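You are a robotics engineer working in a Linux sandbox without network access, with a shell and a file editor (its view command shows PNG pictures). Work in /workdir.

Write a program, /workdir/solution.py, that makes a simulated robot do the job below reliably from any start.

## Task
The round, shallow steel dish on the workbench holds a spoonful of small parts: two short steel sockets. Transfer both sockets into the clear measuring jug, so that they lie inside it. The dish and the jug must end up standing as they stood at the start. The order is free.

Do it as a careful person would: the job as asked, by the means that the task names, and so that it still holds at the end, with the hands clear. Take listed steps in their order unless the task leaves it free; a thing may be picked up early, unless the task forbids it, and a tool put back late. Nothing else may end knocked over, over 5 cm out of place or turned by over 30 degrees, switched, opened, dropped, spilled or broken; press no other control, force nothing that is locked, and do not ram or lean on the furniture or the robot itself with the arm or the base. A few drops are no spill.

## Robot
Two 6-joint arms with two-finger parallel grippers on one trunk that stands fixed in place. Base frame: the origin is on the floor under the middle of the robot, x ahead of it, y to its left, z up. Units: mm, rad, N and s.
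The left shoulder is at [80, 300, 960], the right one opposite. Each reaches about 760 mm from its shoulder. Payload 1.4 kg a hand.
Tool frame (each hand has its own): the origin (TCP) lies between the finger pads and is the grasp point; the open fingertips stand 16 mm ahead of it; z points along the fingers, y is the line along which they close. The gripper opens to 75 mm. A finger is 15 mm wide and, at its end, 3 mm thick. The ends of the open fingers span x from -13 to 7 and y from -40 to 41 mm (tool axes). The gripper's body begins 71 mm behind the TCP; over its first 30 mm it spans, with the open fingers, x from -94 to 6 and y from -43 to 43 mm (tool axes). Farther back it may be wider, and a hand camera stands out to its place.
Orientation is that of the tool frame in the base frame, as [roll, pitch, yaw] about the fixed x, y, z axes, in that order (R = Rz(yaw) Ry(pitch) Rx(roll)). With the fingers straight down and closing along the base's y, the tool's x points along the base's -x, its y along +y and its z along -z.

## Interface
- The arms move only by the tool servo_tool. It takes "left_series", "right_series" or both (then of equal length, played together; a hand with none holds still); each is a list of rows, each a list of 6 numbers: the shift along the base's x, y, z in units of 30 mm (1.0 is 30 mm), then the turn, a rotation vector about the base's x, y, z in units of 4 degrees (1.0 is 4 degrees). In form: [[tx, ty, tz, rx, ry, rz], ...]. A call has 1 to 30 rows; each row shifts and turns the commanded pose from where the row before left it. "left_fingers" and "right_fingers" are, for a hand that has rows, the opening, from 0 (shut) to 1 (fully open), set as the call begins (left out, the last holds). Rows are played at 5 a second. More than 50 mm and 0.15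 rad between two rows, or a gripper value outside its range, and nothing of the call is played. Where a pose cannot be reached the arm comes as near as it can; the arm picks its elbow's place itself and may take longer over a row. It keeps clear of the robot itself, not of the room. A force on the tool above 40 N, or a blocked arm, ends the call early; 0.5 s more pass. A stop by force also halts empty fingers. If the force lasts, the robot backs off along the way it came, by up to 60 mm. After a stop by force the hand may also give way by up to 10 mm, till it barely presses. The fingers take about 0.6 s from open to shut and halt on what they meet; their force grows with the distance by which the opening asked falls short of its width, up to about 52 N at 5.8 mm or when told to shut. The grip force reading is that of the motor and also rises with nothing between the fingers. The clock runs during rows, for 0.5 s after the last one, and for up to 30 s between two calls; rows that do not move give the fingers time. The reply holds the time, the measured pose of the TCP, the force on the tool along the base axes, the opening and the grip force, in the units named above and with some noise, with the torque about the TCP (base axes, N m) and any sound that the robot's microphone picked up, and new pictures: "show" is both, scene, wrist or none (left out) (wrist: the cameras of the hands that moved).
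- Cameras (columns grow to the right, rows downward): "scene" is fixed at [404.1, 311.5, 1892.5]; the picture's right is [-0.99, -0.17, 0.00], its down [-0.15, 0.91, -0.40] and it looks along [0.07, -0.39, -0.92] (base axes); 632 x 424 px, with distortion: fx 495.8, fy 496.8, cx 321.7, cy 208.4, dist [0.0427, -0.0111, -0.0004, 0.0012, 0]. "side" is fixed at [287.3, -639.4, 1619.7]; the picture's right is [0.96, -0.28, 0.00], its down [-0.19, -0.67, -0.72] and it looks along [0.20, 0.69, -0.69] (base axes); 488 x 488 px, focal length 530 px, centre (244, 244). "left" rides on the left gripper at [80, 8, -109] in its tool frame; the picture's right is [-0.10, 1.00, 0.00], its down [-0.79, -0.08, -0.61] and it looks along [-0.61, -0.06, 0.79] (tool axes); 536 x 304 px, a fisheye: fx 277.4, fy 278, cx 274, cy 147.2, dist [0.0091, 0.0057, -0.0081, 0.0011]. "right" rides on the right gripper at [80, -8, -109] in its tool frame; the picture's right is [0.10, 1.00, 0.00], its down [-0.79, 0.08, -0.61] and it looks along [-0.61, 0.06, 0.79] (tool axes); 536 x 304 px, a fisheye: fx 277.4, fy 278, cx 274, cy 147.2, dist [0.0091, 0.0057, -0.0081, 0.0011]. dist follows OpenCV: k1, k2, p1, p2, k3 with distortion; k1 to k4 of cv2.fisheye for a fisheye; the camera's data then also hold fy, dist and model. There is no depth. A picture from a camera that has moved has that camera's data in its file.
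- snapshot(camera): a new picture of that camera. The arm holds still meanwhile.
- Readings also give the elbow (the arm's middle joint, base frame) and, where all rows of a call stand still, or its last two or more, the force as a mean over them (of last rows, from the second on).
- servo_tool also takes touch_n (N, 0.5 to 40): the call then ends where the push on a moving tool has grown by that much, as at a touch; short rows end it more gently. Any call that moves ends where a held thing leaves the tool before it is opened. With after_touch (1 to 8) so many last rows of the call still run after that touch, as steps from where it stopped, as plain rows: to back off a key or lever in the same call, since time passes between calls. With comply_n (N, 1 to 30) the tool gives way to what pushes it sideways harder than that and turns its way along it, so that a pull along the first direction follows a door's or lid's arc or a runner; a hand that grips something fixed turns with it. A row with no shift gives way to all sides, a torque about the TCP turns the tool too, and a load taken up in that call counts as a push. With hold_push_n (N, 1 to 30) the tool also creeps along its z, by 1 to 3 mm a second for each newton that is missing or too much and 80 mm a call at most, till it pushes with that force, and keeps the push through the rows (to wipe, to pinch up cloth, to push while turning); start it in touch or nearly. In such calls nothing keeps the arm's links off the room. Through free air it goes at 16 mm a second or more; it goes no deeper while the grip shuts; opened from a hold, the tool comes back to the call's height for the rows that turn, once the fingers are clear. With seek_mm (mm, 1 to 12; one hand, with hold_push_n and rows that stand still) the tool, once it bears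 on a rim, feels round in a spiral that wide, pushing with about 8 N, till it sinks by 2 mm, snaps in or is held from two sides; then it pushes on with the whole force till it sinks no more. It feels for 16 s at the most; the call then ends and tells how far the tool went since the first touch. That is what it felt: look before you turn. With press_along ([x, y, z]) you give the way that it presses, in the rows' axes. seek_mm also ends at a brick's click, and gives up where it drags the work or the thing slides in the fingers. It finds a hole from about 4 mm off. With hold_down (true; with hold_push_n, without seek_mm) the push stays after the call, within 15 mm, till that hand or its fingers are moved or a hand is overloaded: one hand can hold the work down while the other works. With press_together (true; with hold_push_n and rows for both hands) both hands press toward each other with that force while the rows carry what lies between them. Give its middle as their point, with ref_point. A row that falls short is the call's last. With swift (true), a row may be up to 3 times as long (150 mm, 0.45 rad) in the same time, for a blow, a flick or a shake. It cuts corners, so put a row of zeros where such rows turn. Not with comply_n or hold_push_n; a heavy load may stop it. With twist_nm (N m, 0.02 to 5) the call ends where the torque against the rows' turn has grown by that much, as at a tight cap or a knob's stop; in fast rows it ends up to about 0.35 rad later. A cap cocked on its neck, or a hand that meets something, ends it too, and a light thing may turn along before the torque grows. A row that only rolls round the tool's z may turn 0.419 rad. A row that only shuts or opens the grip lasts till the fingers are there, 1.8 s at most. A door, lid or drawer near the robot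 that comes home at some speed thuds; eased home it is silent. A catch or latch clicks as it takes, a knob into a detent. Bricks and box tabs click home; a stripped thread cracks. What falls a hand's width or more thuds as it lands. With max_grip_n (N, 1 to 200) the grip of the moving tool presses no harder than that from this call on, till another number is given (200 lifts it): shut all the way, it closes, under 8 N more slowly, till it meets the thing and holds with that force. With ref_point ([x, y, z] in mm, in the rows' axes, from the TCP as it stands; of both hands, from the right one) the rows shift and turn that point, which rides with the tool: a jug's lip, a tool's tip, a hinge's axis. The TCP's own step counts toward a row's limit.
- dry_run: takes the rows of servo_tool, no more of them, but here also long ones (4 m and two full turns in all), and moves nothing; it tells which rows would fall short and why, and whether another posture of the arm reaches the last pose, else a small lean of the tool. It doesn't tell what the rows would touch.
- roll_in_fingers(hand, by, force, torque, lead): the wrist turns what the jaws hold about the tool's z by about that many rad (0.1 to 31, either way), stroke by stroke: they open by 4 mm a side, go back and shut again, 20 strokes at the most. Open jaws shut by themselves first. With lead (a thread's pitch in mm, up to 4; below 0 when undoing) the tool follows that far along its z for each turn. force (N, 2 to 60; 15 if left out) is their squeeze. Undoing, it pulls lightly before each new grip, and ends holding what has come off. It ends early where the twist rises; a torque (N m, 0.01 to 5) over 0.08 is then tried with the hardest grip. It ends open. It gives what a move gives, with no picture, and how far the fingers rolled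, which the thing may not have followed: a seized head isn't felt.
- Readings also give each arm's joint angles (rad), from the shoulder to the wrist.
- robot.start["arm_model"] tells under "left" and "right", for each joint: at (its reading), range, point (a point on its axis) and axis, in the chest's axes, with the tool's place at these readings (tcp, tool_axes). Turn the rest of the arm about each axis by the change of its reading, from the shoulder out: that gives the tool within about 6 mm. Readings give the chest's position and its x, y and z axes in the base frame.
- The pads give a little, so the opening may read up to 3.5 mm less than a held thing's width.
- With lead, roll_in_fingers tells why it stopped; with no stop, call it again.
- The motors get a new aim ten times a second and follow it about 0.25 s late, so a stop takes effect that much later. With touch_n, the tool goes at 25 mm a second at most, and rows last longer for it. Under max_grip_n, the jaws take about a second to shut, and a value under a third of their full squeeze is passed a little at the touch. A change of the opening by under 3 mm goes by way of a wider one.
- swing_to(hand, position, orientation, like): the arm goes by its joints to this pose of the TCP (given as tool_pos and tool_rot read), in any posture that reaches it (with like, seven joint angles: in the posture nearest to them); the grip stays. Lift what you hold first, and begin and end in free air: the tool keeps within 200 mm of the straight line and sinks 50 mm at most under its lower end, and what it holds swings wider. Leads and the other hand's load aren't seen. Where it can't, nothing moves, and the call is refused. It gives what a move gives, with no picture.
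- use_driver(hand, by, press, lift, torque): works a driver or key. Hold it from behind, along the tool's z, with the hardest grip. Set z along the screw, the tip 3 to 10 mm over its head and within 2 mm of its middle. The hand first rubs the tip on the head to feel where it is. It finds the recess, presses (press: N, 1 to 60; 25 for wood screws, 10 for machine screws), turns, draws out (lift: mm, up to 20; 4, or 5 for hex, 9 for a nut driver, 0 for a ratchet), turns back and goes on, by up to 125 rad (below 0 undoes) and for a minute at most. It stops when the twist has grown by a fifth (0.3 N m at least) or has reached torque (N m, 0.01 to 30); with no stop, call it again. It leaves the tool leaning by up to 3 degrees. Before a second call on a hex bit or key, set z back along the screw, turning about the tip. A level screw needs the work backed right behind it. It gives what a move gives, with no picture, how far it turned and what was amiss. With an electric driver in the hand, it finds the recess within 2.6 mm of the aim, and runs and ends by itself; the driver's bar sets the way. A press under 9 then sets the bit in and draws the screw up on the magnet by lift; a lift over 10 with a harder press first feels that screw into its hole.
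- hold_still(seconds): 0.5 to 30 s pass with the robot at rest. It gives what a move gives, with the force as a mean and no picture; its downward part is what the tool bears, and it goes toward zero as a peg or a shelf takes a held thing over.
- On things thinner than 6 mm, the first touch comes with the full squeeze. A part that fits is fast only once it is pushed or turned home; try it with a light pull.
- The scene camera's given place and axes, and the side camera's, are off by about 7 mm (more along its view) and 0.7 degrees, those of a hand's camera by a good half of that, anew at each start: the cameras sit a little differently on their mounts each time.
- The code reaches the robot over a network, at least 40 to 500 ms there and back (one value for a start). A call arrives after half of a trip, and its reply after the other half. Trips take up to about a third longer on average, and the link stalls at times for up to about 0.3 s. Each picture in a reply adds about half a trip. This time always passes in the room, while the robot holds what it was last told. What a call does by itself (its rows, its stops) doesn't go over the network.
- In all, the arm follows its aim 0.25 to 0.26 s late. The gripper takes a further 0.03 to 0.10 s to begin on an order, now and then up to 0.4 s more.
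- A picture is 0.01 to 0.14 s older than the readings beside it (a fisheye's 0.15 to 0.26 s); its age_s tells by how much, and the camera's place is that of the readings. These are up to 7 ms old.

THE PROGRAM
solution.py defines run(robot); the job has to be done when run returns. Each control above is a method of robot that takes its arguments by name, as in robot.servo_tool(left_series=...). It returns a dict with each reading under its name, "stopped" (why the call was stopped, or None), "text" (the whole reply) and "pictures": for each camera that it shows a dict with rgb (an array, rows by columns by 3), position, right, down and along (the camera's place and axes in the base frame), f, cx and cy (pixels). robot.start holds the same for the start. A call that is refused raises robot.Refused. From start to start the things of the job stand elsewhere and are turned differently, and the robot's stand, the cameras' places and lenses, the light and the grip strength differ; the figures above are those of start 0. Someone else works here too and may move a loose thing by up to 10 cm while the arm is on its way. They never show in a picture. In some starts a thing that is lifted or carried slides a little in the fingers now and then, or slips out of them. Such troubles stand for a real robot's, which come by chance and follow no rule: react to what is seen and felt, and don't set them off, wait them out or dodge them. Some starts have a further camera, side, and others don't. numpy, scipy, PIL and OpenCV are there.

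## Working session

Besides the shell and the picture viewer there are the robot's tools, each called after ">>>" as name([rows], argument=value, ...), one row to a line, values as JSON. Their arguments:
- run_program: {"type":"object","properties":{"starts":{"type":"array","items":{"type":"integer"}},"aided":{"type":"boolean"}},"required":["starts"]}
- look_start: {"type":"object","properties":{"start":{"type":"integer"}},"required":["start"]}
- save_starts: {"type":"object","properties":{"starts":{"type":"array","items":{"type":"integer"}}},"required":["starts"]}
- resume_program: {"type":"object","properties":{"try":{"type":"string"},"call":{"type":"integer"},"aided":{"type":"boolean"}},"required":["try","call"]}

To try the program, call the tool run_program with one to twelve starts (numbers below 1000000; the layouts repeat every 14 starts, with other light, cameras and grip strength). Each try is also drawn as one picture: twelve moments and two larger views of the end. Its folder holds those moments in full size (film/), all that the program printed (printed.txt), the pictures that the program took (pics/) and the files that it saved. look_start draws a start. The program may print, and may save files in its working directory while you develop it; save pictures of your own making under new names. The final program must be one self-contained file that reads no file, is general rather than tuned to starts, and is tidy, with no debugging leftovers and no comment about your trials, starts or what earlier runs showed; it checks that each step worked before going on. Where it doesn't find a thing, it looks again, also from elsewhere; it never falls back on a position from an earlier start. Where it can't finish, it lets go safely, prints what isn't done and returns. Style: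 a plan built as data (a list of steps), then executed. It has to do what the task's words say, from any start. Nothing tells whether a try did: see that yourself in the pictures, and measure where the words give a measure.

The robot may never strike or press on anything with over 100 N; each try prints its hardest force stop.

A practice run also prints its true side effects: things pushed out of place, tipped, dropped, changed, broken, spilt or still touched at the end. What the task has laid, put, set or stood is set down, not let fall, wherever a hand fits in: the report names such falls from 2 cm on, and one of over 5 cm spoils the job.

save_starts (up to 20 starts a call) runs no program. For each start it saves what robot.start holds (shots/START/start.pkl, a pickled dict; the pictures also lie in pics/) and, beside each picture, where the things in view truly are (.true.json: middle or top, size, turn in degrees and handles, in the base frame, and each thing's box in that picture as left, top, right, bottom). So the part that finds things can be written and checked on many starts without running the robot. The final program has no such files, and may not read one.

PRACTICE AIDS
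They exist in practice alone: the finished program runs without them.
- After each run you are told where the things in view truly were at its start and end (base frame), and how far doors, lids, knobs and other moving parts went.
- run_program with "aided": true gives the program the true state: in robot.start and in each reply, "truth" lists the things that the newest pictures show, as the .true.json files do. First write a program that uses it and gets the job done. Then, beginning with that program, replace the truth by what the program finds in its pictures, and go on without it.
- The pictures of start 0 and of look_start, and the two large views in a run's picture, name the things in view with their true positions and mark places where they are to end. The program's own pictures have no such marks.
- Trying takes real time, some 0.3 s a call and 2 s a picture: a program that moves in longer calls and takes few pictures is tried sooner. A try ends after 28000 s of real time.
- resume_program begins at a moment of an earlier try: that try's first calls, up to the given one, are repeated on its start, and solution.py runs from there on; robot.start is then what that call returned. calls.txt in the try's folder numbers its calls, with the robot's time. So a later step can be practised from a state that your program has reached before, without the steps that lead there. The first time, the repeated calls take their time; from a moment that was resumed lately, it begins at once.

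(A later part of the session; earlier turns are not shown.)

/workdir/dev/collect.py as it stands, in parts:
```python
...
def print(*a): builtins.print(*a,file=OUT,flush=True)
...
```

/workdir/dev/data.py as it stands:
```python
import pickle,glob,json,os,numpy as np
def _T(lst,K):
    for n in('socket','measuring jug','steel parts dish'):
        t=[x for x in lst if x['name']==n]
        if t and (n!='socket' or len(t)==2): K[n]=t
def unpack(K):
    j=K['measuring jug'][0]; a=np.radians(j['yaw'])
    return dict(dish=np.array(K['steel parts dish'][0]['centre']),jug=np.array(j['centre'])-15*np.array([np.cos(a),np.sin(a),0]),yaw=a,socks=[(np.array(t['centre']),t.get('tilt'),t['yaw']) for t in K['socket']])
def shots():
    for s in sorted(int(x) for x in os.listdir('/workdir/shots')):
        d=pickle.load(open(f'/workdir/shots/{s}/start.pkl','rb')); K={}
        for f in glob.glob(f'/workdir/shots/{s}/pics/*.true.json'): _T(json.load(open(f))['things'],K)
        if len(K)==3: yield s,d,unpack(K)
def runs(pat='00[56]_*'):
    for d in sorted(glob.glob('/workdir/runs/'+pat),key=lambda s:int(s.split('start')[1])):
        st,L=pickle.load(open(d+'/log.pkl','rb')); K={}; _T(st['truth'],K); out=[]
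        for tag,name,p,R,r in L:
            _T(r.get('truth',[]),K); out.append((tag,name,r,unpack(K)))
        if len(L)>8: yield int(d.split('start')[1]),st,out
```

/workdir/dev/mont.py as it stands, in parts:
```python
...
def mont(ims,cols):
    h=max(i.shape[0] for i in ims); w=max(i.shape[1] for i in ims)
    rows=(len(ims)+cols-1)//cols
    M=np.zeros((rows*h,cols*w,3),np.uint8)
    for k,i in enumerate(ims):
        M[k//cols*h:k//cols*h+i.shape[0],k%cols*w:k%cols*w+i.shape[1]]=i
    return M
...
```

>>> run_program(starts=[20,21,22,23,24,25,26,27,28,29,30,31], aided=true)

```text
start 20: the program ran to its end; ended at 112 s after 52 calls; force stops 0; side effects: none; picture: runs/010_start20/film.png
truly, at the start (base frame, mm): socket middle [618.0, 95.0, 908.0], turned -180.0 degrees; measuring jug middle [667.0, -123.0, 952.0], turned -87.0 degrees; socket middle [618.0, 145.0, 908.0], turned -180.0 degrees; steel parts dish middle [628.0, 120.0, 901.0], turned 180.0 degrees; vernier caliper middle [695.0, 450.0, 882.0], turned -90.0 degrees; caliper slide middle [705.0, 516.0, 884.0], slid to 20.0 (shut 0.0, open 150.0)
truly, at the end (base frame, mm): socket middle [617.0, 167.0, 905.0], turned 95.0 degrees; measuring jug middle [667.0, -123.0, 952.0], turned -87.0 degrees; socket middle [651.0, 118.0, 904.0], turned 168.0 degrees
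truly, parts that move: caliper slide slides from 0 (shut) to 150 (open) mm: 20 at the start, 20 to 20 on the way, 20 at the end; parts scale tare button slides from 0 (shut) to 2 (open) mm: -0 at the start, -0 to -0 on the way, -0 at the end; middle workbench drawer slides from 0 (shut) to 565 (open) mm: 0 at the start, 0 to 0 on the way, 0 at the end; left workbench drawer slides from 0 (shut) to 565 (open) mm: 0 at the start, 0 to 0 on the way, 0 at the end

start 21: the program ran to its end; ended at 132 s after 52 calls; force stops 0; side effects: none; picture: runs/010_start21/film.png
truly, at the start (base frame, mm): socket middle [610.0, 204.0, 908.0], turned -180.0 degrees; measuring jug middle [568.0, -111.0, 952.0], turned 152.0 degrees; socket middle [610.0, 254.0, 908.0], turned -180.0 degrees; steel parts dish middle [620.0, 229.0, 901.0], turned 180.0 degrees; vernier caliper middle [645.0, 500.0, 882.0], turned -90.0 degrees; caliper slide middle [655.0, 566.0, 884.0], slid to 20.0 (shut 0.0, open 150.0); parts scale tare button middle [840.0, 315.0, 899.0], slid to -0.0 (shut 0.0, open 2.0); middle workbench drawer middle [745.0, -50.0, 755.0], slid to 0.0 (shut 0.0, open 565.0)
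truly, at the end (base frame, mm): socket middle [588.0, 236.0, 905.0], turned -131.0 degrees; measuring jug middle [568.0, -111.0, 952.0], turned 152.0 degrees; socket middle [633.0, 257.0, 904.0], turned -131.0 degrees; vernier caliper middle [645.0, 500.0, 882.0], turned -90.0 degrees; caliper slide middle [655.0, 566.0, 884.0], slid to 20.0 (shut 0.0, open 150.0); steel parts dish middle [620.0, 229.0, 901.0], turned 180.0 degrees
truly, parts that move: caliper slide slides from 0 (shut) to 150 (open) mm: 20 at the start, 20 to 20 on the way, 20 at the end; parts scale tare button slides from 0 (shut) to 2 (open) mm: -0 at the start, -0 to -0 on the way, -0 at the end; middle workbench drawer slides from 0 (shut) to 565 (open) mm: 0 at the start, 0 to 0 on the way, 0 at the end; left workbench drawer slides from 0 (shut) to 565 (open) mm: 0 at the start, 0 to 0 on the way, 0 at the end

start 22: the program ran to its end; ended at 124 s after 55 calls; force stops 0; side effects: none; picture: runs/010_start22/film.png
truly, at the start (base frame, mm): socket middle [610.0, 219.0, 908.0], turned -180.0 degrees; measuring jug middle [588.0, -89.0, 952.0], turned 41.0 degrees; socket middle [610.0, 269.0, 908.0], turned -180.0 degrees; steel parts dish middle [620.0, 244.0, 901.0], turned 180.0 degrees; vernier caliper middle [645.0, 500.0, 882.0], turned -90.0 degrees; caliper slide middle [655.0, 566.0, 884.0], slid to 20.0 (shut 0.0, open 150.0); middle workbench drawer middle [745.0, -50.0, 755.0], slid to 0.0 (shut 0.0, open 565.0); parts scale tare button middle [840.0, 315.0, 899.0], slid to -0.0 (shut 0.0, open 2.0)
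truly, at the end (base frame, mm): socket middle [605.0, 194.0, 908.0], turned -177.0 degrees; measuring jug middle [588.0, -89.0, 952.0], turned 41.0 degrees; socket middle [611.0, 257.0, 908.0], turned 113.0 degrees; vernier caliper middle [645.0, 500.0, 882.0], turned -90.0 degrees; caliper slide middle [655.0, 566.0, 884.0], slid to 20.0 (shut 0.0, open 150.0); steel parts dish middle [620.0, 244.0, 901.0], turned -180.0 degrees
truly, parts that move: caliper slide slides from 0 (shut) to 150 (open) mm: 20 at the start, 20 to 20 on the way, 20 at the end; middle workbench drawer slides from 0 (shut) to 565 (open) mm: 0 at the start, 0 to 0 on the way, 0 at the end; parts scale tare button slides from 0 (shut) to 2 (open) mm: -0 at the start, -0 to -0 on the way, -0 at the end; left workbench drawer slides from 0 (shut) to 565 (open) mm: 0 at the start, 0 to 0 on the way, 0 at the end

start 23: the program ran to its end; ended at 116 s after 52 calls; force stops 2, the hardest at 40 N; side effects: none; picture: runs/010_start23/film.png
truly, at the start (base frame, mm): socket middle [610.0, 192.0, 908.0], turned -180.0 degrees; measuring jug middle [612.0, -13.0, 952.0], turned 20.0 degrees; socket middle [610.0, 242.0, 908.0], turned -180.0 degrees; steel parts dish middle [620.0, 217.0, 901.0], turned 180.0 degrees; vernier caliper middle [645.0, 500.0, 882.0], turned -90.0 degrees; caliper slide middle [655.0, 566.0, 884.0], slid to 20.0 (shut 0.0, open 150.0); parts scale tare button middle [840.0, 315.0, 899.0], slid to -0.0 (shut 0.0, open 2.0); middle workbench drawer middle [745.0, -50.0, 755.0], slid to 0.0 (shut 0.0, open 565.0); left workbench drawer middle [745.0, 555.0, 755.0], slid to 0.0 (shut 0.0, open 565.0)
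truly, at the end (base frame, mm): socket middle [651.0, 208.0, 905.0], turned -155.0 degrees; measuring jug middle [612.0, -13.0, 952.0], turned 20.0 degrees; socket middle [729.0, 33.0, 890.0], turned -120.0 degrees; vernier caliper middle [645.0, 500.0, 882.0], turned -90.0 degrees; caliper slide middle [655.0, 566.0, 884.0], slid to 20.0 (shut 0.0, open 150.0); steel parts dish middle [620.0, 217.0, 901.0], turned -180.0 degrees
truly, parts that move: caliper slide slides from 0 (shut) to 150 (open) mm: 20 at the start, 20 to 20 on the way, 20 at the end; parts scale tare button slides from 0 (shut) to 2 (open) mm: -0 at the start, -0 to -0 on the way, -0 at the end; middle workbench drawer slides from 0 (shut) to 565 (open) mm: 0 at the start, 0 to 0 on the way, 0 at the end; left workbench drawer slides from 0 (shut) to 565 (open) mm: 0 at the start, 0 to 0 on the way, 0 at the end

start 24: the program ran to its end; ended at 124 s after 52 calls; force stops 0; side effects: jug was pushed out of place; picture: runs/010_start24/film.png
truly, at the start (base frame, mm): socket middle [640.0, 95.0, 908.0], turned -180.0 degrees; measuring jug middle [616.0, -163.0, 952.0], turned 102.0 degrees; socket middle [640.0, 145.0, 908.0], turned -180.0 degrees; steel parts dish middle [650.0, 120.0, 901.0], turned 180.0 degrees; vernier caliper middle [645.0, 450.0, 882.0], turned -90.0 degrees; caliper slide middle [655.0, 516.0, 884.0], slid to 20.0 (shut 0.0, open 150.0); middle workbench drawer middle [745.0, -100.0, 755.0], slid to 0.0 (shut 0.0, open 565.0); left workbench drawer middle [745.0, 505.0, 755.0], slid to 0.0 (shut 0.0, open 565.0)
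truly, at the end (base frame, mm): socket middle [663.0, 123.0, 905.0], turned -128.0 degrees; measuring jug middle [681.0, -68.0, 952.0], turned 42.0 degrees; socket middle [740.0, -40.0, 890.0], turned -124.0 degrees; caliper slide middle [655.0, 516.0, 884.0], slid to 20.0 (shut 0.0, open 150.0); vernier caliper middle [645.0, 450.0, 882.0], turned -90.0 degrees
truly, parts that move: caliper slide slides from 0 (shut) to 150 (open) mm: 20 at the start, 20 to 20 on the way, 20 at the end; middle workbench drawer slides from 0 (shut) to 565 (open) mm: 0 at the start, 0 to 0 on the way, 0 at the end; left workbench drawer slides from 0 (shut) to 565 (open) mm: 0 at the start, 0 to 0 on the way, 0 at the end; parts scale tare button slides from 0 (shut) to 2 (open) mm: -0 at the start, -0 to -0 on the way, -0 at the end

start 25: the program ran to its end; ended at 137 s after 57 calls; force stops 0; side effects: none; picture: runs/010_start25/film.png
truly, at the start (base frame, mm): socket middle [610.0, 186.0, 908.0], turned -180.0 degrees; measuring jug middle [565.0, -49.0, 952.0], turned 18.0 degrees; socket middle [610.0, 236.0, 908.0], turned -180.0 degrees; steel parts dish middle [620.0, 211.0, 901.0], turned 180.0 degrees; vernier caliper middle [645.0, 500.0, 882.0], turned -90.0 degrees; caliper slide middle [655.0, 566.0, 884.0], slid to 20.0 (shut 0.0, open 150.0); parts scale tare button middle [840.0, 315.0, 899.0], slid to -0.0 (shut 0.0, open 2.0); middle workbench drawer middle [745.0, -50.0, 755.0], slid to 0.0 (shut 0.0, open 565.0)
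truly, at the end (base frame, mm): socket middle [636.0, 167.0, 908.0], turned -179.0 degrees; measuring jug middle [565.0, -49.0, 952.0], turned 18.0 degrees; socket middle [674.0, 76.0, 890.0], turned 176.0 degrees; vernier caliper middle [645.0, 500.0, 882.0], turned -90.0 degrees; caliper slide middle [655.0, 566.0, 884.0], slid to 20.0 (shut 0.0, open 150.0); steel parts dish middle [620.0, 211.0, 901.0], turned -180.0 degrees
truly, parts that move: caliper slide slides from 0 (shut) to 150 (open) mm: 20 at the start, 20 to 20 on the way, 20 at the end; parts scale tare button slides from 0 (shut) to 2 (open) mm: -0 at the start, -0 to -0 on the way, -0 at the end; middle workbench drawer slides from 0 (shut) to 565 (open) mm: 0 at the start, 0 to 0 on the way, 0 at the end; left workbench drawer slides from 0 (shut) to 565 (open) mm: 0 at the start, 0 to 0 on the way, 0 at the end

start 26: the program ran to its end; ended at 114 s after 54 calls; force stops 0; side effects: none; picture: runs/010_start26/film.png
truly, at the start (base frame, mm): socket middle [610.0, 190.0, 908.0], turned -180.0 degrees; measuring jug middle [575.0, -148.0, 952.0], turned -96.0 degrees; socket middle [610.0, 240.0, 908.0], turned -180.0 degrees; steel parts dish middle [620.0, 215.0, 901.0], turned 180.0 degrees; vernier caliper middle [645.0, 600.0, 882.0], turned -90.0 degrees; batch card middle [826.0, 220.0, 881.0], turned -85.0 degrees; middle workbench drawer middle [745.0, 50.0, 755.0], slid to 0.0 (shut 0.0, open 565.0); right workbench drawer middle [745.0, -555.0, 755.0], slid to 0.0 (shut 0.0, open 565.0)
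truly, at the end (base frame, mm): socket middle [602.0, 237.0, 905.0], turned -121.0 degrees; measuring jug middle [575.0, -148.0, 952.0], turned -96.0 degrees; socket middle [612.0, 259.0, 904.0], turned -149.0 degrees; steel parts dish middle [610.0, 216.0, 901.0], turned 165.0 degrees; vernier caliper middle [645.0, 600.0, 882.0], turned -90.0 degrees; caliper slide middle [655.0, 666.0, 884.0], slid to 20.0 (shut 0.0, open 150.0)
truly, parts that move: middle workbench drawer slides from 0 (shut) to 565 (open) mm: 0 at the start, 0 to 0 on the way, 0 at the end; right workbench drawer slides from 0 (shut) to 565 (open) mm: 0 at the start, 0 to 0 on the way, 0 at the end; parts scale tare button slides from 0 (shut) to 2 (open) mm: -0 at the start, -0 to -0 on the way, -0 at the end; caliper slide slides from 0 (shut) to 150 (open) mm: 20 at the start, 20 to 20 on the way, 20 at the end; left workbench drawer slides from 0 (shut) to 565 (open) mm: 0 at the start, 0 to 0 on the way, 0 at the end

start 27: the program ran to its end; ended at 131 s after 49 calls; force stops 0; side effects: none; picture: runs/010_start27/film.png
truly, at the start (base frame, mm): socket middle [671.0, 145.0, 908.0], turned -180.0 degrees; measuring jug middle [683.0, -118.0, 952.0], turned -95.0 degrees; socket middle [671.0, 195.0, 908.0], turned -180.0 degrees; steel parts dish middle [681.0, 170.0, 901.0], turned 180.0 degrees; vernier caliper middle [645.0, 500.0, 882.0], turned -90.0 degrees; caliper slide middle [655.0, 566.0, 884.0], slid to 20.0 (shut 0.0, open 150.0); parts scale tare button middle [840.0, 315.0, 899.0], slid to -0.0 (shut 0.0, open 2.0); left workbench drawer middle [745.0, 555.0, 755.0], slid to 0.0 (shut 0.0, open 565.0)
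truly, at the end (base frame, mm): socket middle [671.0, 156.0, 908.0], turned 164.0 degrees; measuring jug middle [683.0, -118.0, 952.0], turned -95.0 degrees; socket middle [694.0, 216.0, 904.0], turned -141.0 degrees; vernier caliper middle [645.0, 500.0, 882.0], turned -90.0 degrees
truly, parts that move: caliper slide slides from 0 (shut) to 150 (open) mm: 20 at the start, 20 to 20 on the way, 20 at the end; parts scale tare button slides from 0 (shut) to 2 (open) mm: -0 at the start, -0 to -0 on the way, -0 at the end; left workbench drawer slides from 0 (shut) to 565 (open) mm: 0 at the start, 0 to 0 on the way, 0 at the end; middle workbench drawer slides from 0 (shut) to 565 (open) mm: 0 at the start, 0 to 0 on the way, 0 at the end

start 28: the program ran to its end; ended at 106 s after 52 calls; force stops 0; side effects: none; picture: runs/010_start28/film.png
truly, at the start (base frame, mm): socket middle [550.0, 195.0, 908.0], turned -180.0 degrees; measuring jug middle [582.0, -155.0, 952.0], turned -44.0 degrees; socket middle [550.0, 245.0, 908.0], turned -180.0 degrees; steel parts dish middle [560.0, 220.0, 901.0], turned 180.0 degrees; vernier caliper middle [645.0, 550.0, 882.0], turned -90.0 degrees; caliper slide middle [655.0, 616.0, 884.0], slid to 20.0 (shut 0.0, open 150.0); oiling brush middle [826.0, -310.0, 888.0], turned -175.0 degrees; sanding block middle [766.0, -50.0, 895.0], turned -100.0 degrees; parts scale tare button middle [840.0, 365.0, 899.0], slid to -0.0 (shut 0.0, open 2.0); batch card middle [826.0, 170.0, 881.0], turned -85.0 degrees
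truly, at the end (base frame, mm): socket middle [544.0, 197.0, 908.0], turned 163.0 degrees; measuring jug middle [582.0, -155.0, 952.0], turned -44.0 degrees; socket middle [528.0, 247.0, 904.0], turned 72.0 degrees; steel parts dish middle [560.0, 220.0, 901.0], turned -180.0 degrees; vernier caliper middle [645.0, 550.0, 882.0], turned -90.0 degrees; caliper slide middle [655.0, 616.0, 884.0], slid to 20.0 (shut 0.0, open 150.0)
truly, parts that move: caliper slide slides from 0 (shut) to 150 (open) mm: 20 at the start, 20 to 20 on the way, 20 at the end; parts scale tare button slides from 0 (shut) to 2 (open) mm: -0 at the start, -0 to -0 on the way, -0 at the end; middle workbench drawer slides from 0 (shut) to 565 (open) mm: 0 at the start, 0 to 0 on the way, 0 at the end; left workbench drawer slides from 0 (shut) to 565 (open) mm: 0 at the start, 0 to 0 on the way, 0 at the end

start 29: the program ran to its end; ended at 116 s after 52 calls; force stops 0; side effects: none; picture: runs/010_start29/film.png
truly, at the start (base frame, mm): socket middle [610.0, 189.0, 908.0], turned -180.0 degrees; measuring jug middle [639.0, -83.0, 952.0], turned 78.0 degrees; socket middle [610.0, 239.0, 908.0], turned -180.0 degrees; steel parts dish middle [620.0, 214.0, 901.0], turned 180.0 degrees; vernier caliper middle [645.0, 500.0, 882.0], turned -90.0 degrees; caliper slide middle [655.0, 566.0, 884.0], slid to 20.0 (shut 0.0, open 150.0); parts scale tare button middle [840.0, 315.0, 899.0], slid to -0.0 (shut 0.0, open 2.0); middle workbench drawer middle [745.0, -50.0, 755.0], slid to 0.0 (shut 0.0, open 565.0)
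truly, at the end (base frame, mm): socket middle [607.0, 205.0, 905.0], turned 142.0 degrees; measuring jug middle [639.0, -83.0, 952.0], turned 78.0 degrees; socket middle [582.0, 186.0, 904.0], turned 127.0 degrees; vernier caliper middle [645.0, 500.0, 882.0], turned -90.0 degrees; caliper slide middle [655.0, 566.0, 884.0], slid to 20.0 (shut 0.0, open 150.0); steel parts dish middle [619.0, 214.0, 901.0], turned -179.0 degrees
truly, parts that move: caliper slide slides from 0 (shut) to 150 (open) mm: 20 at the start, 20 to 20 on the way, 20 at the end; parts scale tare button slides from 0 (shut) to 2 (open) mm: -0 at the start, -0 to -0 on the way, -0 at the end; middle workbench drawer slides from 0 (shut) to 565 (open) mm: 0 at the start, 0 to 0 on the way, 0 at the end; left workbench drawer slides from 0 (shut) to 565 (open) mm: 0 at the start, 0 to 0 on the way, 0 at the end

start 30: the program ran to its end; ended at 123 s after 48 calls; force stops 0; side effects: jug was pushed out of place; picture: runs/010_start30/film.png
truly, at the start (base frame, mm): socket middle [610.0, 39.0, 908.0], turned -180.0 degrees; measuring jug middle [563.0, -251.0, 952.0], turned -5.0 degrees; socket middle [610.0, 89.0, 908.0], turned -180.0 degrees; vernier caliper middle [645.0, 450.0, 882.0], turned -90.0 degrees; steel parts dish middle [620.0, 64.0, 901.0], turned 180.0 degrees; caliper slide middle [655.0, 516.0, 884.0], slid to 20.0 (shut 0.0, open 150.0); left workbench drawer middle [745.0, 505.0, 755.0], slid to 0.0 (shut 0.0, open 565.0); parts scale tare button middle [840.0, 265.0, 899.0], slid to -0.0 (shut 0.0, open 2.0)
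truly, at the end (base frame, mm): socket middle [630.0, 38.0, 905.0], turned 121.0 degrees; measuring jug middle [617.0, -239.0, 952.0], turned -82.0 degrees; socket middle [626.0, -89.0, 890.0], turned 163.0 degrees; vernier caliper middle [645.0, 450.0, 882.0], turned -90.0 degrees
truly, parts that move: caliper slide slides from 0 (shut) to 150 (open) mm: 20 at the start, 20 to 20 on the way, 20 at the end; left workbench drawer slides from 0 (shut) to 565 (open) mm: 0 at the start, 0 to 0 on the way, 0 at the end; parts scale tare button slides from 0 (shut) to 2 (open) mm: -0 at the start, -0 to -0 on the way, -0 at the end; middle workbench drawer slides from 0 (shut) to 565 (open) mm: 0 at the start, 0 to 0 on the way, 0 at the end

start 31: the program ran to its end; ended at 115 s after 54 calls; force stops 0; side effects: jug tipped; jug was pushed out of place; jug was dropped, not set down; picture: runs/010_start31/film.png
truly, at the start (base frame, mm): socket middle [586.0, 195.0, 908.0], turned -180.0 degrees; measuring jug middle [610.0, 33.0, 952.0], turned -34.0 degrees; socket middle [586.0, 245.0, 908.0], turned -180.0 degrees; steel parts dish middle [596.0, 220.0, 901.0], turned 180.0 degrees; vernier caliper middle [695.0, 550.0, 882.0], turned -90.0 degrees; caliper slide middle [705.0, 616.0, 884.0], slid to 20.0 (shut 0.0, open 150.0)
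truly, at the end (base frame, mm): socket middle [580.0, 263.0, 905.0], turned -162.0 degrees; measuring jug middle [137.0, 518.0, 48.0], turned 138.0 degrees; socket middle [713.0, 103.0, 890.0], turned 65.0 degrees; steel parts dish middle [596.0, 220.0, 901.0], turned -180.0 degrees
truly, parts that move: caliper slide slides from 0 (shut) to 150 (open) mm: 20 at the start, 20 to 20 on the way, 20 at the end; parts scale tare button slides from 0 (shut) to 2 (open) mm: -0 at the start, -0 to -0 on the way, -0 at the end; middle workbench drawer slides from 0 (shut) to 565 (open) mm: 0 at the start, 0 to 0 on the way, 0 at the end; left workbench drawer slides from 0 (shut) to 565 (open) mm: 0 at the start, 0 to 0 on the way, 0 at the end
```

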